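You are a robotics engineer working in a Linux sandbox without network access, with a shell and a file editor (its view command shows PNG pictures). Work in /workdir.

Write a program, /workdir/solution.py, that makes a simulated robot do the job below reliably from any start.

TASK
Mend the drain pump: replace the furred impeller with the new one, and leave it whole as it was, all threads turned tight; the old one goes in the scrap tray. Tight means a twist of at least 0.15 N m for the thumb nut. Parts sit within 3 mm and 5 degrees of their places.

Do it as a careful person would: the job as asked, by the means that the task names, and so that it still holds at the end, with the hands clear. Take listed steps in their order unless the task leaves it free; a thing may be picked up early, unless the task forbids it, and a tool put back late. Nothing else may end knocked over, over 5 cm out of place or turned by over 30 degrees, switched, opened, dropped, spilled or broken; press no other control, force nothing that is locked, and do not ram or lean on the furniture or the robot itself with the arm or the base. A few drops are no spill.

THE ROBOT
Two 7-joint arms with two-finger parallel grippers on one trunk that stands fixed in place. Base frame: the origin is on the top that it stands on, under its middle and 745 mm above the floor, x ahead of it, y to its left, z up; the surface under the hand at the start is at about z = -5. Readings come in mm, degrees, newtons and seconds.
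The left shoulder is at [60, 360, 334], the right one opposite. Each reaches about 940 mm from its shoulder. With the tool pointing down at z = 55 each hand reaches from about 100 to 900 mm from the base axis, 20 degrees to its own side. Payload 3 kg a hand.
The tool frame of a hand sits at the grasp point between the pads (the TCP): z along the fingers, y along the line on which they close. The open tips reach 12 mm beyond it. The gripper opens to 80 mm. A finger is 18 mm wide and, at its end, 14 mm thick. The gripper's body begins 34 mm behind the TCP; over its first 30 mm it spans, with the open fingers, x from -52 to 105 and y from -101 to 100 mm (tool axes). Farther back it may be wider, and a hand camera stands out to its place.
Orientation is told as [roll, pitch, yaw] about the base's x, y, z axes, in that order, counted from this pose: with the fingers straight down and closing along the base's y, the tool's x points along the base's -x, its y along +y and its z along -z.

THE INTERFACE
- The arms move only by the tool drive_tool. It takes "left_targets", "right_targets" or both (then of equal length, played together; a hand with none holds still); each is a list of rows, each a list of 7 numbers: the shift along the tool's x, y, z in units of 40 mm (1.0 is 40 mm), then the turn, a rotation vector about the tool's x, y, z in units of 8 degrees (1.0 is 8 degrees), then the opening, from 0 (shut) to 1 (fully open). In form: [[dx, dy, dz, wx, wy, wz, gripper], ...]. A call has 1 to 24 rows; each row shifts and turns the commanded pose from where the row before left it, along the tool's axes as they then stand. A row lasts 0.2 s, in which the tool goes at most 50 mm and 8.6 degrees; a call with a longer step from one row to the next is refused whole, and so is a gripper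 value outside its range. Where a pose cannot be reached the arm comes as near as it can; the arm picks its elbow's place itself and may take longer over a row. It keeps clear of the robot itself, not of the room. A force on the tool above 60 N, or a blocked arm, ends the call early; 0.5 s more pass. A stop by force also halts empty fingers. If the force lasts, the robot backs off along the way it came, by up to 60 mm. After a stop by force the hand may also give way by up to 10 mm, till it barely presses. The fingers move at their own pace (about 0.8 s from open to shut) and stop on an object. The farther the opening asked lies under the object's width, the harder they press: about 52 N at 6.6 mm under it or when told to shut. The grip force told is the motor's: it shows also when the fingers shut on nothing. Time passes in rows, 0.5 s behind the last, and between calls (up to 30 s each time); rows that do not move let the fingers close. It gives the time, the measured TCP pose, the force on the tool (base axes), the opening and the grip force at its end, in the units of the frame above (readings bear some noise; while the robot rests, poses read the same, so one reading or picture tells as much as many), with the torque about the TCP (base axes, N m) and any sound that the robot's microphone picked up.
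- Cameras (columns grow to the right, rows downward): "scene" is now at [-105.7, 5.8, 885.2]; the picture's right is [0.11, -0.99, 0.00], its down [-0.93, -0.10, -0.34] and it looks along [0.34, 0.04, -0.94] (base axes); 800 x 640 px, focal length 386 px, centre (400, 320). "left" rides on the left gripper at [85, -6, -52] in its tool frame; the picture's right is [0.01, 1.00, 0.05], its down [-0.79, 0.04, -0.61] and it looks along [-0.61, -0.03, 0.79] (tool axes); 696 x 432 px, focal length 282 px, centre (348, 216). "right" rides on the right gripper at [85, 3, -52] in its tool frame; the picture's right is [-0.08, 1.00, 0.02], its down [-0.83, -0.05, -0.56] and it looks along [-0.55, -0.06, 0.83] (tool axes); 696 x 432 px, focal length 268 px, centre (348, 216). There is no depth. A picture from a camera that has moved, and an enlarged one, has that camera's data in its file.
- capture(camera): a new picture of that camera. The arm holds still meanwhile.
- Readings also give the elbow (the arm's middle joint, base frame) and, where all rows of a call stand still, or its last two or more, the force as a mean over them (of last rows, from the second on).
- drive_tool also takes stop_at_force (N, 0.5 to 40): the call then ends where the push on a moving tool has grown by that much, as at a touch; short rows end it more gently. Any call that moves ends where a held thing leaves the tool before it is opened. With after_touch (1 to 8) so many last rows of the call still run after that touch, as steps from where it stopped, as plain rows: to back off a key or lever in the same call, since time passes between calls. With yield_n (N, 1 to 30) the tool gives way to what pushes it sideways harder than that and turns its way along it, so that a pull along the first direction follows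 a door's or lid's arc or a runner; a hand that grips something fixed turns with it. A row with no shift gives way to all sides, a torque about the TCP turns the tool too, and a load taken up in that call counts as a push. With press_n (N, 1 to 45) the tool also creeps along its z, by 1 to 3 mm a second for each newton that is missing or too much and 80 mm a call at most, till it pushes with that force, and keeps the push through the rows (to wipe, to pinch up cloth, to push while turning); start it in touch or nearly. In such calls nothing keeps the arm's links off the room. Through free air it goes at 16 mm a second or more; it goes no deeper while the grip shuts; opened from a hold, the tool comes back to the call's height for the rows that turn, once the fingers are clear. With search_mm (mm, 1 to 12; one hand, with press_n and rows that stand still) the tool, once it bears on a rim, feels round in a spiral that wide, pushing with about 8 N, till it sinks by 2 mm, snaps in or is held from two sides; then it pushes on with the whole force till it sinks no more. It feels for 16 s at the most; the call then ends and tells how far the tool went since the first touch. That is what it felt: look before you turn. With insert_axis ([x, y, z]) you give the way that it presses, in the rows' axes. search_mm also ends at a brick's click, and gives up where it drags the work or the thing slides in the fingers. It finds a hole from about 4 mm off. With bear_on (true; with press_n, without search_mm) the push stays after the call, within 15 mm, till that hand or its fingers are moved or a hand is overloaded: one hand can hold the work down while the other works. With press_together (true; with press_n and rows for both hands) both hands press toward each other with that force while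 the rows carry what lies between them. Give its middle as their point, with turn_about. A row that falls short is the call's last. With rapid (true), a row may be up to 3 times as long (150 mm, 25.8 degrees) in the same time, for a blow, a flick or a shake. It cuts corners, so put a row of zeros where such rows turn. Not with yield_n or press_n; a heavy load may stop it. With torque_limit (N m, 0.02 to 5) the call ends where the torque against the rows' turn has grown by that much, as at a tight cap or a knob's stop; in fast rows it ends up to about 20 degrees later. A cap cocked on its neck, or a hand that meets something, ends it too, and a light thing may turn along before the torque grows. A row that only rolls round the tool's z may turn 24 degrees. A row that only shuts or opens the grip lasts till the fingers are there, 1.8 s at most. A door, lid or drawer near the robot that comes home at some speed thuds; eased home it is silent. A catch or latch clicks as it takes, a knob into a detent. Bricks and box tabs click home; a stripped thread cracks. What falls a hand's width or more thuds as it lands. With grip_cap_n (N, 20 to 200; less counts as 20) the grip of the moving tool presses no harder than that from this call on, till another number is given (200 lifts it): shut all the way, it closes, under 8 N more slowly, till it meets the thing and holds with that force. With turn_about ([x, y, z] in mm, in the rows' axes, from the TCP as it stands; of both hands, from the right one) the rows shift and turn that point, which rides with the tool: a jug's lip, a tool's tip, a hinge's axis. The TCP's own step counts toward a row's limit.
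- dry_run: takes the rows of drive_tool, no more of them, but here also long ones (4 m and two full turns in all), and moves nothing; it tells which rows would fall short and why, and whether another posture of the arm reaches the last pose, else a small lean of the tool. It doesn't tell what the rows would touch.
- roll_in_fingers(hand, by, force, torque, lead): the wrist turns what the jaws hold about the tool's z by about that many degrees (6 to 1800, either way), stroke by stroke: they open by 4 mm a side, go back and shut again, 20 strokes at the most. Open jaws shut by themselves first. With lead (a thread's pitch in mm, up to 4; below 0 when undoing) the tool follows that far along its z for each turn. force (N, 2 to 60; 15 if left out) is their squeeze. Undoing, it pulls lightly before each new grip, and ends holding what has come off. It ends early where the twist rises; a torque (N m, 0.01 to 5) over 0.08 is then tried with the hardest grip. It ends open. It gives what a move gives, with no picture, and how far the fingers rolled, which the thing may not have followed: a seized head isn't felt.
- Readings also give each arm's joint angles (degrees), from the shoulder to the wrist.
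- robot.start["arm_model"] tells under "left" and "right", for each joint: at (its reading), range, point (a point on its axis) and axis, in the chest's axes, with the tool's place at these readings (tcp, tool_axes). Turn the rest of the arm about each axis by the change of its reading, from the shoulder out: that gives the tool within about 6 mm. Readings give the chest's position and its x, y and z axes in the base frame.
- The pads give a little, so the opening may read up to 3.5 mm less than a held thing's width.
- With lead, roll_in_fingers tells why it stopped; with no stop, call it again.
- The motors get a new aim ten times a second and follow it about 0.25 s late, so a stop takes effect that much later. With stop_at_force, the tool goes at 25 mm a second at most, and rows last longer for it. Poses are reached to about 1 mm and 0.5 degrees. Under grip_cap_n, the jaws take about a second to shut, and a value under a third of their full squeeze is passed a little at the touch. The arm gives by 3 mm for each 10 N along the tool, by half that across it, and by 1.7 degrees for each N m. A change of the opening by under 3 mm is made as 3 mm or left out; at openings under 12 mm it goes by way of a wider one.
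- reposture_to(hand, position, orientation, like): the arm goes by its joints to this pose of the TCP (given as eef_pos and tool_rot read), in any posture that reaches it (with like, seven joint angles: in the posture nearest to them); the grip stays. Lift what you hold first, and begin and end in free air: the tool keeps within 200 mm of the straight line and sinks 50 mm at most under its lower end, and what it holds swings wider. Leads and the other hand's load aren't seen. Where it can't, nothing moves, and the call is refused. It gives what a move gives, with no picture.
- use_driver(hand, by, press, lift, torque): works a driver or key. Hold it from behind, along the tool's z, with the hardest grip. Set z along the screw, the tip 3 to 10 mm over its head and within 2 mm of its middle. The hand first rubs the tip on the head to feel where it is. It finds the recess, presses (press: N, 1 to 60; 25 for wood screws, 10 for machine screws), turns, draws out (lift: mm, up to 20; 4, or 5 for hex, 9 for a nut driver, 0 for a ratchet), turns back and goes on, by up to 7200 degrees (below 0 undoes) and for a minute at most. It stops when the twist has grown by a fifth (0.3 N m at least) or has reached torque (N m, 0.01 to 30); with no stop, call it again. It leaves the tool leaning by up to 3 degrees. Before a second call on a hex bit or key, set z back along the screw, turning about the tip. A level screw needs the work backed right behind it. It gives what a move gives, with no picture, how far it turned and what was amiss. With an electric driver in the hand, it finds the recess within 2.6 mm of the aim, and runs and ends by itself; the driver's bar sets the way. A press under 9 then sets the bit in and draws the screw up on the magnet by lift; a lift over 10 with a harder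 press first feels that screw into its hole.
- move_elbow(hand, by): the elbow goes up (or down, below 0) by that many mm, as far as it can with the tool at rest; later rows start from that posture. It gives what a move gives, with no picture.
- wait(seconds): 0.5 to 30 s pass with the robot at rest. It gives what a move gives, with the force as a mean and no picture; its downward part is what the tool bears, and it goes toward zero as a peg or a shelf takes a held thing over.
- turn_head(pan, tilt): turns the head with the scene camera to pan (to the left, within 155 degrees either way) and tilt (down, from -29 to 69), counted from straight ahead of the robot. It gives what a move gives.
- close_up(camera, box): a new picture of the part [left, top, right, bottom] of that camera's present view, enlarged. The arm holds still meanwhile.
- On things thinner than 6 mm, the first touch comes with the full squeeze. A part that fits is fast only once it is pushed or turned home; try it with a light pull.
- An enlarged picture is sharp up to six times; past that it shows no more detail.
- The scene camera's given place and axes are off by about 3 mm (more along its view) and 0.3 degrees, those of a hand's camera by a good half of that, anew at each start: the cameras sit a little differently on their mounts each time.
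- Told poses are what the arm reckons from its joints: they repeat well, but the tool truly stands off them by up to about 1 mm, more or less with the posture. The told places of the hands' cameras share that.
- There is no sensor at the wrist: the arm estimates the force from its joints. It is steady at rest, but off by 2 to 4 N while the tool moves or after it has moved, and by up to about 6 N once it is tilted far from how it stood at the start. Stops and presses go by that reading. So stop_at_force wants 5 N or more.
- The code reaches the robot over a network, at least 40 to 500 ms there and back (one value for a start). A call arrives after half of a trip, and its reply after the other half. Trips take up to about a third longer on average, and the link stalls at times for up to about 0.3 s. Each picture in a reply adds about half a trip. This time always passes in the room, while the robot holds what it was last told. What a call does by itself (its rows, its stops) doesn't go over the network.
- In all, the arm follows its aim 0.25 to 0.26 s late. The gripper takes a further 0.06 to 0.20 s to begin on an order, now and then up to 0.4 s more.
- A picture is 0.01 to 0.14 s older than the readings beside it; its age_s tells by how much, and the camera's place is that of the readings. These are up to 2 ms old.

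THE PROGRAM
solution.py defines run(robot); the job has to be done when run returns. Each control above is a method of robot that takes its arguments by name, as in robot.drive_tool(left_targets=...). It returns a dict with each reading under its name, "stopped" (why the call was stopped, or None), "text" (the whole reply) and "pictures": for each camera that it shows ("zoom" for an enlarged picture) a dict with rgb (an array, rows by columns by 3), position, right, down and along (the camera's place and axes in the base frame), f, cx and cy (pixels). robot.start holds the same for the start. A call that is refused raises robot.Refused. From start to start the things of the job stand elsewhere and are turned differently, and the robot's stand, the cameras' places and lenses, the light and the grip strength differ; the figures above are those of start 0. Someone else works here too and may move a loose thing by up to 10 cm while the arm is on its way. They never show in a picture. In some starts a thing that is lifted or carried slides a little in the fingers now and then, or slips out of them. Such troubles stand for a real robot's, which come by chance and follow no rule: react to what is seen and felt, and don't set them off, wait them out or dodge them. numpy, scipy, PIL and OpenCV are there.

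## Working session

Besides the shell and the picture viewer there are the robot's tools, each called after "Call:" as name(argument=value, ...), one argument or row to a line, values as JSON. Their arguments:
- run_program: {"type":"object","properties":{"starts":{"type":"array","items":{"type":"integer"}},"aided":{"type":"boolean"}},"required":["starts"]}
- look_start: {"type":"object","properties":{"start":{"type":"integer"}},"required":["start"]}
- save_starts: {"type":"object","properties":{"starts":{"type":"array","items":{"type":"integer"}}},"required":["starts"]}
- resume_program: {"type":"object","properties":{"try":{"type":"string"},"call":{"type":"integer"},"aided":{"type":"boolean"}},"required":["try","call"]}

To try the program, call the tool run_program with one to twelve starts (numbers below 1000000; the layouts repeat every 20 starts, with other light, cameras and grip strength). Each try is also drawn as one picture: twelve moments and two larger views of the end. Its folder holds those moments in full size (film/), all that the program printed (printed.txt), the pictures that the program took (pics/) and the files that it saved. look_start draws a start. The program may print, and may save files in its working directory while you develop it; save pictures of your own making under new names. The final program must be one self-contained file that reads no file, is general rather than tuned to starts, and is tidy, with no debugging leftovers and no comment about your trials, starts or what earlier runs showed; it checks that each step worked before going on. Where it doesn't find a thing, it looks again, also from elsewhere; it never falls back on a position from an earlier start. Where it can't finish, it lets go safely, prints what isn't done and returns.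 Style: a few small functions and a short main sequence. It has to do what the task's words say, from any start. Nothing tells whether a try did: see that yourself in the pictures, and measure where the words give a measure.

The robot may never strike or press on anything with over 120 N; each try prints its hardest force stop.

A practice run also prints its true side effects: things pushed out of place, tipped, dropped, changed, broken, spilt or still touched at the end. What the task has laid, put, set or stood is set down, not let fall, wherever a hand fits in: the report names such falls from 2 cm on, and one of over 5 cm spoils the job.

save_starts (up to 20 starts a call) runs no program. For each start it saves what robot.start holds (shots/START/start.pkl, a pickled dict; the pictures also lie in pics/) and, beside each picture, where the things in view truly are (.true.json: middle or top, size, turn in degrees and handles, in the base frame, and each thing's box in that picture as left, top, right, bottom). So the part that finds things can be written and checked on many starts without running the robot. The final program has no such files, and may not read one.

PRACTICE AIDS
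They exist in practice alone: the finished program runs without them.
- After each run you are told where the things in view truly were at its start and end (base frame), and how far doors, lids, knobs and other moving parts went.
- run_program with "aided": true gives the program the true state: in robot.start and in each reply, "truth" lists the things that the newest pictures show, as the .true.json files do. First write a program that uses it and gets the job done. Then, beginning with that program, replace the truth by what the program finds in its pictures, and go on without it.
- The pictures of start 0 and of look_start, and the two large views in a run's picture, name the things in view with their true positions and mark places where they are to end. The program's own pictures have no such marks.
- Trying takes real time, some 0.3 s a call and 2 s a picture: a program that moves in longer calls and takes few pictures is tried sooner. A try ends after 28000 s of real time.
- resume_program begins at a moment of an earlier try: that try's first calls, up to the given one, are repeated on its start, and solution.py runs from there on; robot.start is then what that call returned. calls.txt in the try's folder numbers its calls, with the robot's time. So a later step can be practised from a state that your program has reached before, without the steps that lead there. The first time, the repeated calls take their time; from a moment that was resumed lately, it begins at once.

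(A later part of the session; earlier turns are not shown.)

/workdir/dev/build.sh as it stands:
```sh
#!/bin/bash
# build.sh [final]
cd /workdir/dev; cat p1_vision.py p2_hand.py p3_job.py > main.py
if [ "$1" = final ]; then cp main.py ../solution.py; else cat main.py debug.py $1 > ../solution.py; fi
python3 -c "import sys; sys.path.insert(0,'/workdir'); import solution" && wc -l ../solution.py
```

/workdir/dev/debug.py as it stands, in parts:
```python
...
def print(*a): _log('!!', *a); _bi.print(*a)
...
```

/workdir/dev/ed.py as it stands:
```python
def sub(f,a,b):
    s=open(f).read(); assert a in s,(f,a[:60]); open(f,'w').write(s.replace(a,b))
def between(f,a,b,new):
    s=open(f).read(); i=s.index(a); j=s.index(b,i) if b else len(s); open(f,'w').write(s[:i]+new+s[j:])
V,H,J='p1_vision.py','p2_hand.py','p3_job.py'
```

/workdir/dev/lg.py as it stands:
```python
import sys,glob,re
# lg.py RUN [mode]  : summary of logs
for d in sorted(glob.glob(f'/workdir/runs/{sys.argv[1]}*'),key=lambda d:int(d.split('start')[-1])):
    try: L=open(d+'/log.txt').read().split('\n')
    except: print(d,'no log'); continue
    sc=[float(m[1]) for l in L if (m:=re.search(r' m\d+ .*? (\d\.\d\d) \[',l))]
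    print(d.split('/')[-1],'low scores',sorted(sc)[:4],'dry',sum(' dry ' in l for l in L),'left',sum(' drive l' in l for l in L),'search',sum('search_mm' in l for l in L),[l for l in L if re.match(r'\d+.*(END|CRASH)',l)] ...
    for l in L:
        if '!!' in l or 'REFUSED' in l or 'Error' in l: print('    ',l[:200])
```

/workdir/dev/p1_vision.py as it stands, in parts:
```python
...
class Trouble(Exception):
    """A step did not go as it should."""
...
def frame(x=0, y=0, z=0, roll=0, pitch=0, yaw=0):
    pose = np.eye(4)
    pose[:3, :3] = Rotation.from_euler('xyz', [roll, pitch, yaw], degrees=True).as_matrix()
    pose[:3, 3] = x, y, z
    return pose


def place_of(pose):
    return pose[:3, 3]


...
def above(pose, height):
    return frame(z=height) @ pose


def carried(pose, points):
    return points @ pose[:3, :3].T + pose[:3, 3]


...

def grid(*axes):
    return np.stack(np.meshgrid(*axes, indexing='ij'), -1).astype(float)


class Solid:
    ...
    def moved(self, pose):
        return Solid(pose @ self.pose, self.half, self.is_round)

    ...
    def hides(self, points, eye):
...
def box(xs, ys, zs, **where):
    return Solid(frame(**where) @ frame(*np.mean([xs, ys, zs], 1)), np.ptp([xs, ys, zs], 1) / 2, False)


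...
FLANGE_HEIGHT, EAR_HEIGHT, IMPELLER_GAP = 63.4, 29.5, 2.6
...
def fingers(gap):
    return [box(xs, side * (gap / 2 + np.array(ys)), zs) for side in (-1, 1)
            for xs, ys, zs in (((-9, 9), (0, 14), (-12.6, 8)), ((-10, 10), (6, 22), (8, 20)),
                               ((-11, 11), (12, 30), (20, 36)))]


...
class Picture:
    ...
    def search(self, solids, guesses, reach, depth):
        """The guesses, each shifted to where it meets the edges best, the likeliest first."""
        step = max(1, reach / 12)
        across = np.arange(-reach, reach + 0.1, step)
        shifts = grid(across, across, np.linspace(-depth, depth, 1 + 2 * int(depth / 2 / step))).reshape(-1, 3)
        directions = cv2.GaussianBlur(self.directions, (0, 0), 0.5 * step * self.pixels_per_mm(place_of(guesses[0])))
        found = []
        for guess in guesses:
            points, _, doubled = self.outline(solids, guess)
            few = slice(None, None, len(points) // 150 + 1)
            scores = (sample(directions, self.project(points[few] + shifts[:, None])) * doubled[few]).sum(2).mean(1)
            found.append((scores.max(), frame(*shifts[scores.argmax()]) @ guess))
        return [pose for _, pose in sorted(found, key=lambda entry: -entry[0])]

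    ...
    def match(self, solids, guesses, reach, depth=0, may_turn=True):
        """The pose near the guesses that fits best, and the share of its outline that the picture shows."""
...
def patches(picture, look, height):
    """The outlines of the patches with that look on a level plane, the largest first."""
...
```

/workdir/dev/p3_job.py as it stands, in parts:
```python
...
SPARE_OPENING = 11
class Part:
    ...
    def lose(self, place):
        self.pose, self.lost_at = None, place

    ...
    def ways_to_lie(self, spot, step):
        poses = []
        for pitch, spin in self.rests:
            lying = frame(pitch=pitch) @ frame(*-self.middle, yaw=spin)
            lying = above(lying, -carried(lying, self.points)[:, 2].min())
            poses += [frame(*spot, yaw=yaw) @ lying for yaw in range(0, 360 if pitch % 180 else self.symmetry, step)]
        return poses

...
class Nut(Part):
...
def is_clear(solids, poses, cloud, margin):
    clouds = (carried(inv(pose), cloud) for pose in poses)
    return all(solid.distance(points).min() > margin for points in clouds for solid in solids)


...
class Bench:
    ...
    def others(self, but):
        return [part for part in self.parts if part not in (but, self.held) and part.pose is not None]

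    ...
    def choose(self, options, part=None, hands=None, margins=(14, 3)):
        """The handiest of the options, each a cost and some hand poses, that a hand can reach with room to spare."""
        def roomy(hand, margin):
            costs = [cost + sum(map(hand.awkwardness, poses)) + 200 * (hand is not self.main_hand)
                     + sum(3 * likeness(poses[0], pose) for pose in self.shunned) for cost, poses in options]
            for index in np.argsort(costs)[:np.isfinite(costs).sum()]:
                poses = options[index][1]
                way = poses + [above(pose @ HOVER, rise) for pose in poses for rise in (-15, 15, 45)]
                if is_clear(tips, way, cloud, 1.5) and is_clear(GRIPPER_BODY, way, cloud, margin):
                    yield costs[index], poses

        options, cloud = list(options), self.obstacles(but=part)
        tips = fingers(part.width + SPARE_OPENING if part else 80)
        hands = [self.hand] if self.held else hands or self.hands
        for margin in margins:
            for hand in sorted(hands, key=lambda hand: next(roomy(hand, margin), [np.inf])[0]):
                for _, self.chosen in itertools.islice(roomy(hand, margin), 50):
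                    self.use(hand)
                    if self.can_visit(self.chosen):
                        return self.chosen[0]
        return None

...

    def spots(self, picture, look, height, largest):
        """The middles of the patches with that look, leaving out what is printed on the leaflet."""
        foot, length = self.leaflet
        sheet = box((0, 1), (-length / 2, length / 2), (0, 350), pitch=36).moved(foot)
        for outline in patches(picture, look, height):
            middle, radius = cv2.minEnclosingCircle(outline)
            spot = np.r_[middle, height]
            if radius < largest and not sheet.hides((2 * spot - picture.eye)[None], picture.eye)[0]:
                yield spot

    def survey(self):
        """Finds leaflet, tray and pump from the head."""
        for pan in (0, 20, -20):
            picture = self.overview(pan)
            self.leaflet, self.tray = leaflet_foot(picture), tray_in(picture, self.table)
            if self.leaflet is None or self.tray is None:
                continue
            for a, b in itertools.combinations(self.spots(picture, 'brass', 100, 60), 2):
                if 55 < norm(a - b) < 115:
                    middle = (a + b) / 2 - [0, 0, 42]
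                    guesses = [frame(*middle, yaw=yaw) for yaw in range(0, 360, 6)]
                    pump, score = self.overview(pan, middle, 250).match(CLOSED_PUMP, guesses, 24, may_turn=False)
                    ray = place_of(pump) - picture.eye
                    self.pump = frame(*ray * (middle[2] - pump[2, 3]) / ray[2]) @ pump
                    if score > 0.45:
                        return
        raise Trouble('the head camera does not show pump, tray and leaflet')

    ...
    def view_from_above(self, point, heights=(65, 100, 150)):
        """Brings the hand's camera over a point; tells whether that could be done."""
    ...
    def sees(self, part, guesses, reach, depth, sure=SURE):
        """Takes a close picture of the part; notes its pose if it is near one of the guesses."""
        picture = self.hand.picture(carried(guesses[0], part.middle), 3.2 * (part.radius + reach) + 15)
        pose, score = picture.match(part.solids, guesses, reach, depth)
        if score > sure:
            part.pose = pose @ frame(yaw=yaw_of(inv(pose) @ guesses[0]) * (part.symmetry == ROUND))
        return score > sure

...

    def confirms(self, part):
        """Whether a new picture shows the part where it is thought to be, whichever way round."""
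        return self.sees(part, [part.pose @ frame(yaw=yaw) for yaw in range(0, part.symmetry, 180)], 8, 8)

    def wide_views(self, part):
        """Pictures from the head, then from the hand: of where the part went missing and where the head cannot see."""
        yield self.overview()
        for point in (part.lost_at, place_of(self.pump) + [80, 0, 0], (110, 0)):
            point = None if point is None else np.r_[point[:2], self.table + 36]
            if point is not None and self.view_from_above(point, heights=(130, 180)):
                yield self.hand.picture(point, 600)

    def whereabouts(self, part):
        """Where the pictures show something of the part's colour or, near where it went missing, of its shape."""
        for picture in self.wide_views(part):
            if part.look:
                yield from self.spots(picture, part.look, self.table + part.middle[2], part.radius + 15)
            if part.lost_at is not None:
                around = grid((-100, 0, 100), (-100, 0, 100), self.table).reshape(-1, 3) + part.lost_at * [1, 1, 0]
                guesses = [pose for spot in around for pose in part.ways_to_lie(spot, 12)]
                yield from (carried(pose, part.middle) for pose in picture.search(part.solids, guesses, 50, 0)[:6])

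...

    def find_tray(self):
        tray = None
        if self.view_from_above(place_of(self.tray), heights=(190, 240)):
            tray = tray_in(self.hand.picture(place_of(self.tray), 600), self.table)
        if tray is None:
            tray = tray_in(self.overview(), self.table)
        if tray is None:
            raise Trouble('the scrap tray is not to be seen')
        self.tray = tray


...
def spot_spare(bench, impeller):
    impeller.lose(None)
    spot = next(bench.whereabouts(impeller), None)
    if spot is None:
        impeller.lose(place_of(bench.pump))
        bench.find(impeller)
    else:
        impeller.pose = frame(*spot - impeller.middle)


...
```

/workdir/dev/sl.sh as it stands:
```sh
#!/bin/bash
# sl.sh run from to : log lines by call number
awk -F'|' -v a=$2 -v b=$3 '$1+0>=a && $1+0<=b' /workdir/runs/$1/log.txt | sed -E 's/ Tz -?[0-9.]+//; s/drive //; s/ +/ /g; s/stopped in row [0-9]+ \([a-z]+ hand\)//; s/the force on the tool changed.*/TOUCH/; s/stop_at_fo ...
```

View /workdir/runs/027_start4/pics/036_zoom.png

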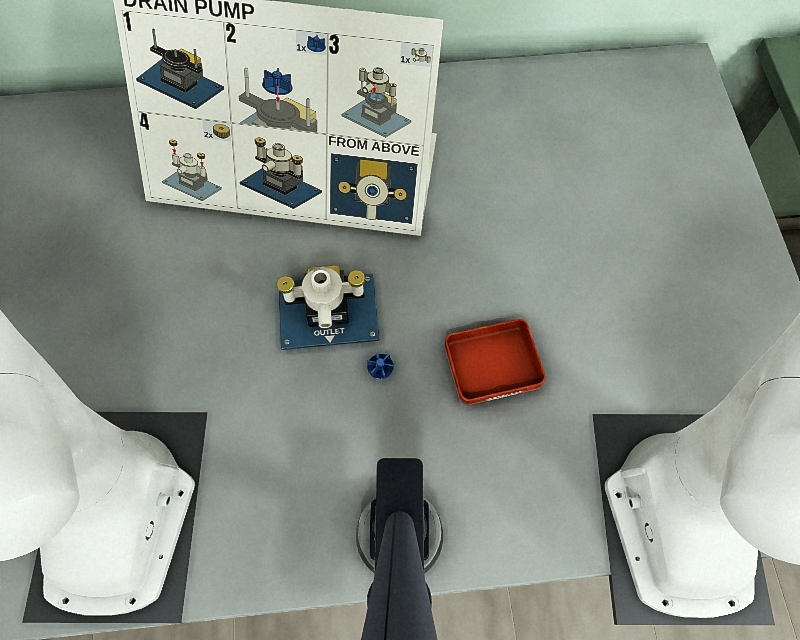

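```bash
cd /workdir/dev; cat > /tmp/e.py <<'E'
from ed import *
between(J,"    def spots(self, picture","    def survey(self)",'''    def spots(self, picture, look, height, width):
        """The middles of the patches with that look, off the leaflet; those most like a disc of that width first."""
        foot, length = self.leaflet
        sheet = box((0, 1), (-length / 2, length / 2), (0, 350), pitch=36).moved(foot)
        found = []
        for outline in patches(picture, look, height):
            middle, radius = cv2.minEnclosingCircle(outline)
            spot, radii = np.r_[middle, height], np.array([radius, np.sqrt(cv2.contourArea(outline) / np.pi)])
            if radius < 60 and not sheet.hides((2 * spot - picture.eye)[None], picture.eye)[0]:
                found.append((norm(radii - width / 2), spot))
        return cheapest_first(found)

''')
sub(J,"self.spots(picture, 'brass', 100, 60)","self.spots(picture, 'brass', 100, Nut.width)")
sub(V,'''def grid(*axes):''','''def cheapest_first(costs_and_things):
    return [thing for _, thing in sorted(costs_and_things, key=lambda entry: entry[0])]


def grid(*axes):''')
sub(V,'''            found.append((scores.max(), frame(*shifts[scores.argmax()]) @ guess))
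        return [pose for _, pose in sorted(found, key=lambda entry: -entry[0])]''','''            found.append((-scores.max(), frame(*shifts[scores.argmax()]) @ guess))
        return cheapest_first(found)''')
between(J,"    def confirms(self, part)","    def wide_views",'''    def confirms(self, part):
        """Whether a new picture shows the part about where it is thought to be, whichever way it is turned."""
        return self.sees(part, [part.pose @ frame(yaw=yaw) for yaw in range(0, part.symmetry, 10)], 12, 8)

''')
between(J,"    def whereabouts(self, part)","    def find_tray",'''    def is_by_pump(self, point, distance):
        return point is not None and norm((point - place_of(self.pump))[:2]) < distance

    def whereabouts(self, part):
        """Where a part may stand: back on its seat, where its colour shows or, near where it got lost, its shape."""
        floors = [self.table]
        if self.is_by_pump(part.lost_at, 100):
            floors += [self.pump[2, 3], self.pump[2, 3] + EAR_HEIGHT]
            yield from (place_of(above(part.seat, rise)) for rise in (0, part.travel))
        for picture in self.wide_views(part):
            for floor in floors if part.look else ():
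                for spot in self.spots(picture, part.look, floor + part.middle[2], part.width)[:4]:
                    if floor == self.table or self.is_by_pump(spot, 60):
                        yield spot - part.middle
            if part.lost_at is not None:
                around = grid((-100, 0, 100), (-100, 0, 100), self.table).reshape(-1, 3) + part.lost_at * [1, 1, 0]
                guesses = [pose for spot in around for pose in part.ways_to_lie(spot, 12)]
                for pose in picture.search(part.solids, guesses, 50, 0)[:6]:
                    yield np.r_[carried(pose, part.middle)[:2], self.table]

    def find(self, part):
        """Looks at the part where it was, and for it if it is not there."""
        if part.pose is not None:
            if self.view_from_above(part.centre) and self.confirms(part):
                return
            part.lose(part.centre)
        twins = [other for other in self.others(but=part) if type(other) is type(part)]
        tried = [place_of(twin.pose) for twin in twins]
        for spot in self.whereabouts(part):
            if all(norm(spot - other) > 12 for other in tried) and self.view_from_above(spot + part.middle, (100, 150)):
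                if self.sees(part, part.ways_to_lie(spot, 6), 16, 8) and self.confirms(part):
                    if all(norm(part.centre - twin.centre) > 10 for twin in twins):
                        return
                part.pose = None
                tried.append(spot)
        raise Trouble(f'the {part.name} is not to be seen')

''')
sub(J,"        impeller.pose = frame(*spot - impeller.middle)","        impeller.pose = frame(*spot)")
sub(J,"if is_clear(tips, way, cloud, 1.5) and","if is_clear(tips, way, cloud, 1.5 if part else margin) and")
sub(J,"tips = fingers(part.width + SPARE_OPENING if part else 80)","tips = fingers(part.width + SPARE_OPENING) if part else fingers(0) + fingers(40) + fingers(80)")
E
python3 /tmp/e.py 2>&1 || PYTHONPATH=. python3 /tmp/e.py; ./build.sh
```

```text
Traceback (most recent call last):
  File "/tmp/e.py", line 1, in <module>
    from ed import *
ModuleNotFoundError: No module named 'ed'
1120 ../solution.py
```

Call:
run_program(
  starts=[0,2,3,5,6,7,8,9,10,11,14,15],
  aided=true,
)

```text
start 0: the program ran to its end; ended at 904 s after 376 calls; force stops 0; side effects: none; picture: runs/028_start0/film.png
truly, at the start (base frame, mm): new impeller middle [101.0, -19.0, 5.0], turned -101.0 degrees; pump housing middle [276.0, 16.0, 81.0], turned -92.0 degrees; thumb nut middle [291.0, 62.0, 91.0], turned -92.0 degrees; thumb nut middle [288.0, -31.0, 92.0], turned 112.0 degrees; scrap tray top [336.0, -115.0, -1.0], turned -8.0 degrees; leaflet middle [536.0, -70.0, 126.0], turned -88.0 degrees; scrap tray middle [336.0, -115.0, 8.0], turned -8.0 degrees
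truly, at the end (base frame, mm): new impeller middle [292.0, 21.0, 79.0], turned 151.0 degrees; pump housing middle [327.0, 239.0, 19.0], turned -90.0 degrees; thumb nut middle [250.0, 180.0, 1.0], turned 115.0 degrees; thumb nut middle [190.0, 149.0, 1.0], turned 105.0 degrees; furred impeller middle [337.0, -116.0, 9.0], turned -67.0 degrees; scrap tray top [336.0, -115.0, -1.0], turned -8.0 degrees
fit_impeller: the new impeller is not where it should be
fit_impeller: the new impeller is not where it should be
fit_impeller: the new impeller is not where it should be
fit_impeller: the new impeller is not where it should be
fit_impeller: the new impeller is not where it should be
fit_impeller: the new impeller is not where it should be
Not done: fit_impeller, new impeller.
Not done: fit_housing, housing.
Not done: fit_nut, thumb nut.
Not done: fit_nut, thumb nut.

start 2: the program ran to its end; ended at 1107 s after 406 calls; force stops 0; side effects: none; picture: runs/028_start2/film.png
truly, at the start (base frame, mm): new impeller middle [424.0, -51.0, 3.0], turned -148.0 degrees; pump housing middle [323.0, 47.0, 80.0], turned -87.0 degrees; thumb nut middle [334.0, 96.0, 92.0], turned -148.0 degrees; thumb nut middle [339.0, 1.0, 91.0], turned -87.0 degrees; scrap tray top [389.0, -142.0, -3.0], turned -41.0 degrees; leaflet middle [581.0, -50.0, 127.0], turned -86.0 degrees; scrap tray middle [389.0, -142.0, 5.0], turned -41.0 degrees
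truly, at the end (base frame, mm): pump housing middle [350.0, 49.0, 80.0], turned 93.0 degrees; thumb nut middle [334.0, 96.0, 91.0], turned 135.0 degrees; thumb nut middle [339.0, 1.0, 91.0], turned -134.0 degrees; furred impeller middle [388.0, -144.0, 7.0], turned -131.0 degrees; scrap tray top [389.0, -142.0, -3.0], turned -41.0 degrees

start 3: the program ran to its end; ended at 1136 s after 447 calls; force stops 0; side effects: none; picture: runs/028_start3/film.png
truly, at the start (base frame, mm): new impeller middle [241.0, -131.0, 0.0], turned -58.0 degrees; pump housing middle [236.0, 42.0, 79.0], turned -92.0 degrees; thumb nut middle [251.0, 90.0, 91.0], turned -73.0 degrees; thumb nut middle [248.0, -7.0, 91.0], turned -118.0 degrees; scrap tray top [114.0, -139.0, -6.0], turned 143.0 degrees; leaflet middle [523.0, 51.0, 117.0], turned -88.0 degrees
truly, at the end (base frame, mm): pump housing middle [236.0, 42.0, 79.0], turned -92.0 degrees; thumb nut middle [251.0, 90.0, 90.0], turned 79.0 degrees; thumb nut middle [248.0, -7.0, 90.0], turned 21.0 degrees; furred impeller middle [115.0, -138.0, 4.0], turned -128.0 degrees; scrap tray top [114.0, -139.0, -6.0], turned 143.0 degrees

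start 5: the program ran to its end; ended at 1251 s after 479 calls; force stops 0; side effects: none; picture: runs/028_start5/film.png
truly, at the start (base frame, mm): new impeller middle [314.0, -238.0, 9.0], turned -142.0 degrees; pump housing middle [317.0, -33.0, 86.0], turned -96.0 degrees; thumb nut middle [335.0, 13.0, 98.0], turned 146.0 degrees; thumb nut middle [326.0, -81.0, 97.0], turned -96.0 degrees; scrap tray top [219.0, -250.0, 3.0], turned 85.0 degrees; leaflet middle [525.0, -153.0, 135.0], turned -106.0 degrees
truly, at the end (base frame, mm): pump housing middle [317.0, -32.0, 86.0], turned -96.0 degrees; thumb nut middle [335.0, 13.0, 97.0], turned 162.0 degrees; thumb nut middle [326.0, -81.0, 97.0], turned -118.0 degrees; furred impeller middle [220.0, -248.0, 13.0], turned -125.0 degrees; scrap tray top [219.0, -250.0, 3.0], turned 85.0 degrees; leaflet middle [525.0, -153.0, 135.0], turned -106.0 degrees

start 6: the program ran to its end; ended at 1186 s after 415 calls; force stops 0; side effects: none; picture: runs/028_start6/film.png
truly, at the start (base frame, mm): new impeller middle [149.0, 95.0, 1.0], turned -98.0 degrees; pump housing middle [250.0, 133.0, 77.0], turned -86.0 degrees; thumb nut middle [260.0, 180.0, 88.0], turned 8.0 degrees; thumb nut middle [267.0, 88.0, 89.0], turned 104.0 degrees; scrap tray top [262.0, -154.0, -5.0], turned -22.0 degrees; leaflet middle [582.0, 80.0, 131.0], turned -88.0 degrees
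truly, at the end (base frame, mm): pump housing middle [251.0, 133.0, 77.0], turned -86.0 degrees; thumb nut middle [260.0, 180.0, 87.0], turned 100.0 degrees; thumb nut middle [267.0, 88.0, 87.0], turned -168.0 degrees; furred impeller middle [264.0, -143.0, 5.0], turned -112.0 degrees; scrap tray top [262.0, -154.0, -5.0], turned -22.0 degrees

start 7: the program ran to its end; ended at 1323 s after 551 calls; force stops 0; side effects: none; picture: runs/028_start7/film.png
truly, at the start (base frame, mm): new impeller middle [80.0, -139.0, 1.0], turned 11.0 degrees; pump housing middle [225.0, 21.0, 81.0], turned -90.0 degrees; thumb nut middle [239.0, 71.0, 93.0], turned -108.0 degrees; thumb nut middle [239.0, -28.0, 94.0], turned -143.0 degrees; scrap tray top [342.0, -145.0, -5.0], turned 116.0 degrees; leaflet middle [546.0, -32.0, 123.0], turned -98.0 degrees; scrap tray middle [342.0, -145.0, 3.0], turned 116.0 degrees
truly, at the end (base frame, mm): pump housing middle [225.0, 21.0, 81.0], turned -90.0 degrees; thumb nut middle [239.0, 71.0, 93.0], turned -175.0 degrees; thumb nut middle [239.0, -28.0, 93.0], turned 158.0 degrees; furred impeller middle [340.0, -145.0, 5.0], turned -124.0 degrees; scrap tray top [342.0, -145.0, -5.0], turned 116.0 degrees

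start 8: the program ran to its end; ended at 1455 s after 465 calls; force stops 0; side effects: none; picture: runs/028_start8/film.png
truly, at the start (base frame, mm): new impeller middle [136.0, 121.0, 6.0], turned 162.0 degrees; pump housing middle [260.0, 198.0, 83.0], turned -83.0 degrees; thumb nut middle [267.0, 246.0, 94.0], turned 3.0 degrees; thumb nut middle [278.0, 153.0, 93.0], turned -83.0 degrees; scrap tray top [300.0, 11.0, 0.0], turned -74.0 degrees; leaflet middle [513.0, 337.0, 133.0], turned -87.0 degrees; scrap tray middle [300.0, 11.0, 9.0], turned -74.0 degrees
truly, at the end (base frame, mm): pump housing middle [260.0, 198.0, 83.0], turned -83.0 degrees; thumb nut middle [267.0, 246.0, 93.0], turned 141.0 degrees; thumb nut middle [278.0, 153.0, 93.0], turned 85.0 degrees; furred impeller middle [300.0, 11.0, 10.0], turned -104.0 degrees; scrap tray top [301.0, 12.0, 0.0], turned -74.0 degrees; leaflet middle [513.0, 337.0, 133.0], turned -87.0 degrees
lay_aside: stopped in row 3 (right hand): the held thing left the tool

start 9: the program ran to its end; ended at 989 s after 403 calls; force stops 0; side effects: none; picture: runs/028_start9/film.png
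truly, at the start (base frame, mm): new impeller middle [322.0, -60.0, 3.0], turned -173.0 degrees; pump housing middle [297.0, 117.0, 83.0], turned -91.0 degrees; thumb nut middle [311.0, 166.0, 95.0], turned -159.0 degrees; thumb nut middle [310.0, 68.0, 94.0], turned -91.0 degrees; scrap tray top [348.0, -200.0, -3.0], turned -94.0 degrees; leaflet middle [581.0, 48.0, 133.0], turned -107.0 degrees
truly, at the end (base frame, mm): pump housing middle [297.0, 117.0, 83.0], turned -91.0 degrees; thumb nut middle [311.0, 166.0, 94.0], turned 177.0 degrees; thumb nut middle [310.0, 68.0, 94.0], turned 59.0 degrees; furred impeller middle [350.0, -200.0, 7.0], turned -125.0 degrees; scrap tray top [348.0, -200.0, -3.0], turned -94.0 degrees

start 10: the program ran to its end; ended at 1120 s after 432 calls; force stops 0; side effects: none; picture: runs/028_start10/film.png
truly, at the start (base frame, mm): new impeller middle [379.0, -89.0, 7.0], turned 17.0 degrees; pump housing middle [304.0, 64.0, 84.0], turned -84.0 degrees; thumb nut middle [313.0, 113.0, 95.0], turned 120.0 degrees; thumb nut middle [322.0, 18.0, 96.0], turned -142.0 degrees; scrap tray top [259.0, -141.0, 1.0], turned -53.0 degrees; leaflet middle [569.0, 73.0, 137.0], turned -81.0 degrees
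truly, at the end (base frame, mm): pump housing middle [304.0, 64.0, 84.0], turned -85.0 degrees; thumb nut middle [313.0, 113.0, 95.0], turned 134.0 degrees; thumb nut middle [322.0, 18.0, 95.0], turned 80.0 degrees; furred impeller middle [260.0, -141.0, 11.0], turned -84.0 degrees; scrap tray top [259.0, -141.0, 1.0], turned -53.0 degrees

start 11: the program ran to its end; ended at 1216 s after 480 calls; force stops 0; side effects: none; picture: runs/028_start11/film.png
truly, at the start (base frame, mm): new impeller middle [275.0, -162.0, 4.0], turned -96.0 degrees; pump housing middle [240.0, 6.0, 84.0], turned -97.0 degrees; thumb nut middle [259.0, 53.0, 95.0], turned -97.0 degrees; thumb nut middle [248.0, -44.0, 96.0], turned 71.0 degrees; scrap tray top [136.0, -217.0, -2.0], turned -97.0 degrees; leaflet middle [518.0, -45.0, 118.0], turned -107.0 degrees
truly, at the end (base frame, mm): pump housing middle [240.0, 7.0, 84.0], turned -97.0 degrees; thumb nut middle [259.0, 53.0, 95.0], turned 160.0 degrees; thumb nut middle [248.0, -44.0, 95.0], turned 142.0 degrees; furred impeller middle [138.0, -195.0, 8.0], turned -98.0 degrees; scrap tray top [137.0, -217.0, -2.0], turned -97.0 degrees

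start 14: the program ran to its end; ended at 1379 s after 441 calls; force stops 0; side effects: none; picture: runs/028_start14/film.png
truly, at the start (base frame, mm): new impeller middle [316.0, -285.0, 4.0], turned 68.0 degrees; pump housing middle [292.0, 46.0, 82.0], turned -89.0 degrees; thumb nut middle [305.0, 94.0, 93.0], turned 166.0 degrees; thumb nut middle [306.0, -1.0, 93.0], turned 24.0 degrees; scrap tray top [437.0, -247.0, -2.0], turned -78.0 degrees; leaflet middle [622.0, 63.0, 128.0], turned -94.0 degrees; scrap tray middle [437.0, -247.0, 7.0], turned -78.0 degrees
truly, at the end (base frame, mm): pump housing middle [293.0, 46.0, 81.0], turned -89.0 degrees; thumb nut middle [305.0, 94.0, 92.0], turned -140.0 degrees; thumb nut middle [306.0, -1.0, 92.0], turned 48.0 degrees; furred impeller middle [435.0, -247.0, 8.0], turned -138.0 degrees; scrap tray top [438.0, -247.0, -2.0], turned -78.0 degrees

start 15: the program ran to its end; ended at 1132 s after 433 calls; force stops 0; side effects: none; picture: runs/028_start15/film.png
truly, at the start (base frame, mm): new impeller middle [310.0, -80.0, 0.0], turned -132.0 degrees; pump housing middle [278.0, 91.0, 81.0], turned -96.0 degrees; thumb nut middle [297.0, 139.0, 93.0], turned 33.0 degrees; thumb nut middle [287.0, 41.0, 92.0], turned -96.0 degrees; scrap tray top [198.0, -96.0, -6.0], turned -163.0 degrees; leaflet middle [537.0, 36.0, 114.0], turned -86.0 degrees
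truly, at the end (base frame, mm): pump housing middle [279.0, 91.0, 81.0], turned -96.0 degrees; thumb nut middle [297.0, 139.0, 92.0], turned 56.0 degrees; thumb nut middle [287.0, 41.0, 92.0], turned 114.0 degrees; furred impeller middle [197.0, -95.0, 4.0], turned -104.0 degrees; scrap tray top [198.0, -96.0, -6.0], turned -163.0 degrees
```

```bash
cd /workdir; python3 dev/lg.py 028 | cut -c1-150 | grep -v '!!'; grep -n "==\|!!" runs/028_start0/log.txt | cut -c1-90 | sed -n 6,9p; grep -E "housing" runs/028_start2/log.txt | cut -c1-130; head -22 runs/028_start2/log.txt | grep " m[0-9]"
```

```text
028_start0 low scores [0.14, 0.15, 0.16, 0.23] dry 6 left 23 search 0 ['376|904 == END real=1289']
028_start2 low scores [0.52, 0.63, 0.64, 0.66] dry 0 left 2 search 0 ['406|1107 == END real=1690']
028_start3 low scores [0.65, 0.66, 0.66, 0.66] dry 0 left 58 search 0 ['447|1136 == END real=1661']
028_start5 low scores [0.07, 0.66, 0.66, 0.67] dry 4 left 61 search 0 ['479|1251 == END real=1777']
028_start6 low scores [0.62, 0.66, 0.67, 0.68] dry 0 left 12 search 0 ['415|1186 == END real=1788']
028_start7 low scores [0.03, 0.66, 0.66, 0.66] dry 33 left 59 search 0 ['551|1323 == END real=1808']
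028_start8 low scores [0.09, 0.1, 0.15, 0.22] dry 0 left 2 search 0 ['465|1455 == END real=2113']
028_start9 low scores [0.65, 0.67, 0.67, 0.68] dry 0 left 2 search 0 ['403|989 == END real=1550']
028_start10 low scores [0.63, 0.64, 0.65, 0.68] dry 0 left 12 search 1 ['432|1120 == END real=1700']
028_start11 low scores [0.65, 0.66, 0.66, 0.66] dry 8 left 61 search 1 ['480|1216 == END real=1851']
028_start14 low scores [0.6, 0.67, 0.68, 0.68] dry 0 left 26 search 0 ['441|1379 == END real=1969']
028_start15 low scores [0.66, 0.67, 0.67, 0.68] dry 0 left 40 search 0 ['433|1132 == END real=1610']
148:159|592 == scrap furred impeller seat [289.2 15.8 58.5]y-2.2t0.0 k=0.9698 table=-5.5 r
183:202|647 == fit_impeller new impeller seat [289.2 15.8 58.5]y-2.2t0.0 k=0.9698 table=-5
236:257|723 !! fit_impeller: the new impeller is not where it should be
253:277|752 !! fit_impeller: the new impeller is not where it should be
111|459 == lay_aside housing seat [336.2 47.8 55.1]y-176.7t0.0 k=0.9919 table=-7.7 real=693
116|463  m23 housing 0.79 [336.7 48.1 54.9]y3.4t0.3 d[0.5 0.2 -0.3] TRUE pump ho[323 47 80]t0
120|468  m24 housing 0.77 [336.4 48.0 54.9]y3.4t0.3 d[-0.2 -0.0 0.0] TRUE pump ho[323 47 80]t0
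123|472  m25 housing 0.75 [336.5 48.5 54.9]y3.3t0.3 d[0.1 0.5 -0.0] TRUE pump ho[323 47 80]t0
142|487  m26 housing(held) 0.81 [337.4 47.9 114.8]y3.4t0.4 d[0.1 -0.6 -0.1] TRUE pump ho[324 47 140]t0
147|496  m27 housing(held) 0.86 [429.7 270.5 -7.5]y0.0t0.3 d[0.4 -0.0 0.4] TRUE pump ho[416 270 17]t0
153|502  m28 housing 0.89 [429.9 270.5 -7.8]y0.0t0.2 d[0.3 0.0 -0.3] TRUE pump ho[416 270 17]t0
256|605 == fit_housing housing seat [336.2 47.8 55.1]y-176.7t0.0 k=0.9919 table=-7.7 real=934
260|609  m45 housing 0.89 [429.9 270.5 -7.9]y0.0t0.2 d[-0.1 -0.0 -0.0] TRUE pump ho[416 270 17]t0
266|619  m46 housing 0.86 [429.2 271.0 -7.8]y-0.1t0.5 d[-0.7 0.5 0.1] TRUE pump ho[416 270 17]t0
269|622  m47 housing 0.79 [428.8 270.7 -7.7]y-0.2t0.2 d[-0.3 -0.2 0.0] TRUE pump ho[416 270 17]t0
272|626  m48 housing(held) 0.81 [429.3 271.8 7.2]y-0.1t0.4 d[0.2 0.4 -0.1] TRUE pump ho[416 271 32]t0
277|635  m49 housing(held) 0.78 [335.6 48.4 112.8]y-176.7t0.2 d[-0.2 -0.1 0.0] TRUE pump ho[349 49 138]t1
279|638  m50 housing(held) 0.76 [336.7 48.1 100.6]y-176.8t0.4 d[0.1 0.2 0.4] TRUE pump ho[350 49 126]t1
281|640  m51 housing(held) 0.74 [336.3 48.4 100.5]y-176.8t0.4 d[-0.1 0.0 -0.2] TRUE pump ho[350 49 126]t0
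283|643  m52 housing(held) 0.76 [336.2 48.3 100.6]y-176.8t0.4 d[-0.0 0.0 0.0] TRUE pump ho[350 49 126]t0
286|650  m53 housing(held) 0.70 [336.8 47.5 55.1]y-176.8t0.7 d[-0.2 -0.4 0.2] TRUE new imp[337 48 68]t0
291|656  m54 housing(held) 0.69 [337.1 47.5 54.8]y-176.6t0.6 d[0.1 0.0 -0.1] TRUE new imp[337 48 68]t0
299|665  m55 housing 0.83 [337.0 47.7 54.9]y-176.6t0.3 d[-0.1 0.2 0.0] TRUE new imp[337 48 68]t0
12|14  m1 18 0.52 [338.5 42.7 49.1]y-180.0t0.0 d[4.1 0.1 -8.9] TRUE furred [336 48 68]t0
17|23  m2 10 0.99 [329.4 -1.0 431.7]y50.2t0.1 d[-0.3 -0.8 1.6] TRUE thumb n[339 1 91]t0
20|28  m3 18 0.72 [336.6 48.4 53.8]y-176.6t0.5 d[2.8 6.1 -4.2] TRUE pump ho[323 47 80]t0
22|31  m4 18 0.73 [336.7 47.6 53.8]y-176.7t0.6 d[2.9 5.3 -4.2] TRUE furred [336 48 68]t0
```

```bash
cd /workdir; dev/sl.sh 028_start0 222 280 | cut -c1-150
```

```text
222|672 r [329.8 -0.2 430.0] [-0.1 0.0 49.8] F[-1 1 0] gap 48.1 
223|676 r [99.7 -18.2 66.5] [-0.2 0.1 169.9] F[-0 1 -1] gap 48.1 
224|677 r [100.3 -17.8 44.8] [0.2 0.1 169.2] F[-1 2 -1] gap 48.1 
225|677 m36 new imp 0.79 [100.5 -18.6 -5.9]y49.3t0.4 d[-0.2 -0.7 0.0] TRUE new imp[101 -19 5]t0
226|679 r [100.6 -18.4 37.8] [-0.1 0.0 169.1] F[-1 2 0] gap 48.1 
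227|682 * r {'saf': 10} [100.7 -18.3 9.3] [-0.1 0.0 169.1] F[-2 1 0] gap 48.1 
228|682 m37 new imp 0.76 [100.8 -18.5 -5.4]y49.4t0.4 d[0.3 0.1 0.5] TRUE new imp[101 -19 5]t0
229|684 r [100.7 -18.4 9.5] [-0.1 0.0 169.1] F[-2 1 1] gap 36.4 
230|686 r [100.8 -19.3 24.5] [-0.1 0.0 169.1] F[-1 2 -1] gap 36.4 
231|686 m38 new imp(held) 0.72 [99.7 -19.0 9.0]y49.6t0.7 d[-1.2 0.4 -0.6] TRUE new imp[102 -19 20]t0
233|689 r [100.8 -19.6 70.1] [-0.1 0.0 169.1] F[-1 2 -1] gap 36.4 
234|693 r [289.0 16.3 105.6] [-0.1 0.7 57.5] F[-2 1 -1] gap 36.4 
235|693 m39 new imp(held) 0.71 [288.6 16.8 89.9]y-62.6t0.7 d[-1.0 -0.2 -0.3] TRUE new imp[288 16 101]t1
236|696 r [289.0 16.0 93.6] [-0.2 0.1 58.0] F[-1 2 1] gap 36.4 
237|696 m40 new imp(held) 0.74 [289.5 16.3 77.9]y-62.1t0.3 d[0.8 -0.3 0.0] TRUE new imp[289 15 89]t0
238|698 r [289.1 15.7 93.7] [-0.2 0.0 58.0] F[-0 2 1] gap 36.4 
239|698 m41 new imp(held) 0.73 [289.5 16.5 78.0]y-62.1t0.4 d[-0.1 0.5 -0.0] TRUE new imp[289 15 89]t0
240|701 r [289.0 14.9 94.7] [0.5 -0.1 58.0] F[-0 1 0] gap 36.4 
241|701 m42 new imp(held) 0.71 [289.3 15.6 79.0]y-62.0t0.7 d[0.1 -0.2 -0.0] TRUE new imp[289 14 90]t1
242|705 * r {'saf': 7} [289.3 15.9 82.0] [0.5 -0.3 57.9] F[-1 1 0] gap 36.4 : TOUCH
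243|705 m43 new imp(held) 0.75 [289.4 16.3 66.6]y-62.0t0.5 d[-0.3 -0.4 0.3] TRUE new imp[289 15 77]t1
244|708 r [289.3 15.9 82.0] [0.5 -0.5 57.9] F[0 1 7] gap 36.4 
245|709 r [289.3 16.0 80.3] [0.5 -0.6 58.0] F[0 0 10] gap 36.4 
246|710 r [289.5 16.1 78.6] [0.5 -0.6 57.9] F[0 -1 13] gap 36.4 
247|711 r [289.6 16.2 75.4] [0.5 -0.6 57.9] F[-1 -1 14] gap 36.4 
248|712 r [289.6 16.1 73.8] [0.4 -0.6 57.9] F[-2 0 17] gap 36.4 
249|713 r [289.7 16.2 73.7] [0.2 -0.4 57.9] F[-3 -5 25] gap 36.4 
250|714 r [289.6 16.3 73.6] [0.1 -0.7 57.9] F[-2 -6 34] gap 36.4 
251|715 r [289.7 16.3 73.5] [0.1 -0.8 57.9] F[-3 -3 38] gap 36.4 
252|716 r [289.7 16.3 73.4] [0.1 -0.8 57.8] F[-4 -7 48] gap 36.4 
253|719 r [291.1 18.0 89.7] [0.1 -1.4 57.8] F[-1 1 -1] gap 36.4 
254|719 m44 new imp(held) 0.70 [291.6 18.8 76.0]y-62.1t0.7 d[0.2 0.2 1.7] TRUE new imp[291 18 87]t1
255|721 r [291.1 17.8 89.4] [0.1 -1.4 57.8] F[-1 1 -1] gap 47.3 
256|723 r [291.0 17.1 124.8] [0.1 -1.4 57.8] F[-2 1 -0] gap 47.3 
257|723 m45 new imp 0.23 [291.8 20.4 75.6]y-57.7t10.9 d[0.3 1.5 -0.4] TRUE new imp[292 21 79]t40
257|723 !! fit_impeller: the new impeller is not where it should be
258|725 r [291.0 17.3 124.7] [0.1 -1.4 57.8] F[-2 1 -0] gap 47.3 
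259|726 r [291.0 17.3 124.6] [0.1 -1.4 57.8] F[-2 1 -0] gap 58.3 
260|727 r [290.0 16.5 160.4] [0.1 -1.4 57.8] F[-1 1 -1] gap 58.3 
262|729 r [291.5 18.4 151.4] [-0.1 0.1 60.0] F[-1 2 -0] gap 58.3 
263|730 r [291.5 18.9 151.8] [-0.1 0.1 60.0] F[-1 2 0] gap 79.9 
264|730 m46 new imp 0.32 [281.7 4.8 81.8]y-33.5t5.6 d[-9.9 -14.0 5.8] TRUE new imp[292 21 79]t40
266|733 r [289.4 15.7 169.0] [-0.1 0.0 60.0] F[-2 1 -1] gap 79.9 
267|734 r [289.2 16.1 168.9] [-0.1 0.1 60.0] F[-2 1 -2] gap 79.9 
268|734 m47 new imp 0.68 [282.1 5.7 82.5]y67.5t160.9 d[-7.2 -10.1 24.0] TRUE new imp[292 21 79]t40
269|734 m48 new imp 0.66 [281.6 4.5 85.6]y31.9t168.3 d[-0.4 -1.2 3.1] TRUE new imp[292 21 79]t40
271|742 r [283.2 6.3 176.0] [-0.1 0.0 60.0] F[-0 2 -1] gap 79.9 
272|743 r [283.2 6.5 175.9] [-0.1 0.1 60.0] F[-0 2 -1] gap 79.9 
273|743 m49 new imp 0.63 [280.7 3.0 86.6]y34.8t166.7 d[-1.0 -1.5 1.0] TRUE new imp[292 21 79]t40
275|746 r [283.2 6.5 175.8] [-0.1 0.1 60.0] F[-0 2 -1] gap 48.1 
276|752 r [292.9 11.7 120.1] [-0.1 -22.0 -145.0] F[-1 3 -0] gap 48.1 
277|752 m50 new imp 0.15 [285.5 -3.1 89.3]y41.5t165.6 d[4.8 -6.1 2.7] TRUE new imp[292 21 79]t40
277|752 !! fit_impeller: the new impeller is not where it should be
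278|754 r [292.7 11.8 120.7] [-0.2 -21.9 -145.1] F[-1 3 0] gap 48.1 
279|755 r [292.7 11.7 120.7] [-0.2 -21.9 -145.1] F[-1 3 0] gap 59.0 
280|756 r [303.5 18.9 153.2] [-0.1 -21.8 -145.1] F[-1 3 -2] gap 59.0 
```

```bash
cd /workdir; cat > tmp/cr.py <<'E'
import glob,re,sys
import numpy as np
for d in sorted(glob.glob('/workdir/runs/02[78]_start*')):
    R=[]
    for l in open(d+'/log.txt'):
        m=re.match(r'(\d+)\|.*drive (\w) .*?\[([^\]]*)\] \[[^\]]*\] F\[([^\]]*)\].*gap ([\d.]+)',l)
        if m: R.append((int(m[1]),m[2],np.array(m[3].split(),float),np.array(m[4].split(),float),float(m[5])))
    out=[]
    for a,b in zip(R,R[1:]):
        if a[3][2]>40 and b[3][2]<a[3][2]-15: out.append(f'{a[0]} F{a[3][2]:.0f}->{b[3][2]:.0f} dz{b[2][2]-a[2][2]:.1f} g{a[4]:.0f}')
    print(d.split('/')[-1],out)
E
python3 tmp/cr.py
```

```text
027_start0 []
027_start1 ['319 F49->-3 dz-0.1 g37', '335 F48->1 dz0.4 g0']
027_start12 ['253 F48->-5 dz-0.1 g37', '273 F48->0 dz0.5 g0']
027_start4 ['275 F47->-0 dz0.0 g36', '294 F48->4 dz0.5 g0']
028_start0 ['252 F48->-1 dz16.3 g36']
028_start10 ['261 F47->1 dz0.0 g37', '278 F48->2 dz0.5 g0']
028_start11 ['305 F46->-1 dz-0.1 g38', '322 F47->1 dz0.4 g0']
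028_start14 ['280 F47->-3 dz0.0 g37', '298 F47->2 dz0.4 g0']
028_start15 ['266 F48->2 dz0.1 g38', '283 F48->4 dz0.4 g0']
028_start2 ['233 F45->-1 dz0.0 g37', '250 F47->1 dz0.4 g0']
028_start3 ['300 F48->2 dz0.4 g0']
028_start5 ['311 F46->-3 dz0.1 g37', '328 F48->1 dz0.5 g0']
028_start6 ['269 F48->2 dz0.5 g0']
028_start7 ['388 F47->2 dz0.0 g39', '405 F49->2 dz0.5 g0']
028_start8 ['292 F47->1 dz0.0 g37', '312 F49->3 dz0.4 g0']
028_start9 ['231 F50->-2 dz0.0 g38', '249 F49->5 dz0.4 g0']
```

```bash
cd /workdir; n=$(grep '!!' runs/028_start8/log.txt | cut -d'|' -f1); dev/sl.sh 028_start8 $((n-4)) $((n+75)) | grep -E " m[0-9]|\*|==|^$((n-2))" | cut -c1-150; for d in runs/0[12]*_start*; do grep -H -B1 "held thing left" $d/log.txt 2>/dev/null | grep -v '!!' | sed -E 's/runs.//; s/.log.txt//; s/ Tz.*//' | cut -c1-120; done
```

```text
141|550 m26 housing(held) 0.83 [274.8 200.0 114.9]y6.7t0.4 d[-0.3 0.2 0.8] TRUE pump ho[261 199 140]t0
143|554 r [274.5 200.5 177.6] [0.2 0.2 66.6] F[2 1 -0] gap 24.5 
145|559 * r [520.0 -59.1 75.9] [0.1 -0.1 60.2] F[2 2 2] gap 0.0 : the held thing left the tool heard: thud
162|598 m27 housing 0.22 [552.4 -98.9 44.4]y-88.5t89.9 d[19.9 -39.8 49.4] TRUE pump ho[598 -106 21]t0
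168|619 m28 housing 0.10 [456.1 118.8 47.3]y136.9t88.6 d[-34.8 32.1 52.3] TRUE thumb n[400 1 3]t0
174|638 m29 housing 0.09 [456.6 119.8 46.1]y134.3t88.5 d[-21.7 33.1 51.2] TRUE thumb n[400 1 3]t0
179|657 m30 housing 0.15 [508.4 75.6 17.5]y110.4t82.0 d[-7.4 -15.3 22.6] TRUE thumb n[400 1 3]t0
189|693 m31 housing 0.86 [611.6 -106.0 -4.5]y0.3t0.2 d[-0.1 -1.1 0.5] TRUE pump ho[598 -106 21]t0
190|693 m32 housing 0.85 [611.6 -106.0 -4.5]y0.3t0.1 d[0.0 -0.0 0.1] TRUE pump ho[598 -106 21]t0
194|715 m33 housing 0.85 [611.7 -105.9 -4.6]y0.3t0.1 d[0.1 0.2 -0.1] TRUE pump ho[598 -106 21]t0
196|720 * r {'saf': 10} [611.5 -105.7 39.1] [0.4 -0.1 30.4] F[2 3 2] gap 35.7 
197|720 m34 housing 0.81 [611.5 -105.7 -4.4]y0.3t0.1 d[-0.2 0.1 0.1] TRUE pump ho[598 -106 21]t0
200|724 m35 housing(held) 0.79 [611.3 -105.9 10.8]y0.4t0.4 d[-0.3 -0.3 -0.1] TRUE pump ho[598 -106 36]t0
205|735 * r {'saf': 7} [461.0 -149.0 39.0] [0.2 -0.2 29.9] F[3 1 2] gap 24.5 : TOUCH
206|735 m36 housing(held) 0.80 [461.2 -149.2 -4.2]y-0.1t0.2 d[0.2 0.1 0.3] TRUE pump ho[448 -149 21]t0
212|743 m37 housing 0.88 [460.2 -149.5 -4.3]y-0.1t0.0 d[-1.0 -0.2 -0.1] TRUE pump ho[447 -149 21]t0
212|743 == scrap furred impeller seat [272.8 199.6 60.1]y6.6t0.0 k=0.9794 table=-4.5 real=1119
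218|752 m38 furred 0.84 [273.2 200.0 60.0]y6.7t0.6 d[0.4 0.4 -0.1] TRUE furred [273 200 71]t0
017_start10-224|563  m55 housing(held) 0.84 [459.4 -271.0 10.8]y-0.0t0.1 d[-0.2 -1.0 0.4] TRUE pump ho[445 -271 36]t0
017_start10:226|566  * drive r  [459.9 -270.7 137.7] [0.1 -0.2 0.1] F[0 1 1]
022_start17-286|829  m76 housing(held) 0.78 [370.3 -269.3 8.0]y0.1t0.1 d[-0.4 0.5 0.2] TRUE pump ho[357 -269 32]t0
022_start17:288|834  * drive r  [370.9 -269.5 159.9] [0.1 0.2 0.0] F[-1 1 -1]
022_start2-98|443  m25 thumb n(held) 0.72 [333.4 94.8 110.3]y-74.7t0.6 d[0.1 0.1 0.0] TRUE thumb n[333 96 117]t0
022_start2:100|448  * drive r  [281.1 133.5 123.3] [0.3 -0.1 -160.9] F[2 0 -0]
022_start3-419|910     drive r  [550.7 -329.9 199.8] [0.1 0.3 0.2] F[2 2 -2]
022_start3:420|912  * drive r  [444.8 -200.4 199.7] [-0.2 -0.3 0.0] F[2 -1 -0]
027_start0-145|575     drive r  [288.5 16.5 141.3] [-0.1 0.1 57.8] F[-1 1 -2]
027_start0:146|577  * drive r  [288.5 16.4 156.5] [-0.1 0.1 57.8] F[-0 0 -2]
028_start8-144|557     drive r  [520.2 -60.0 175.5] [0.0 -0.4 60.1] F[1 1 1]
028_start8:145|559  * drive r  [520.0 -59.1 75.9] [0.1 -0.1 60.2] F[2 2 2]
```

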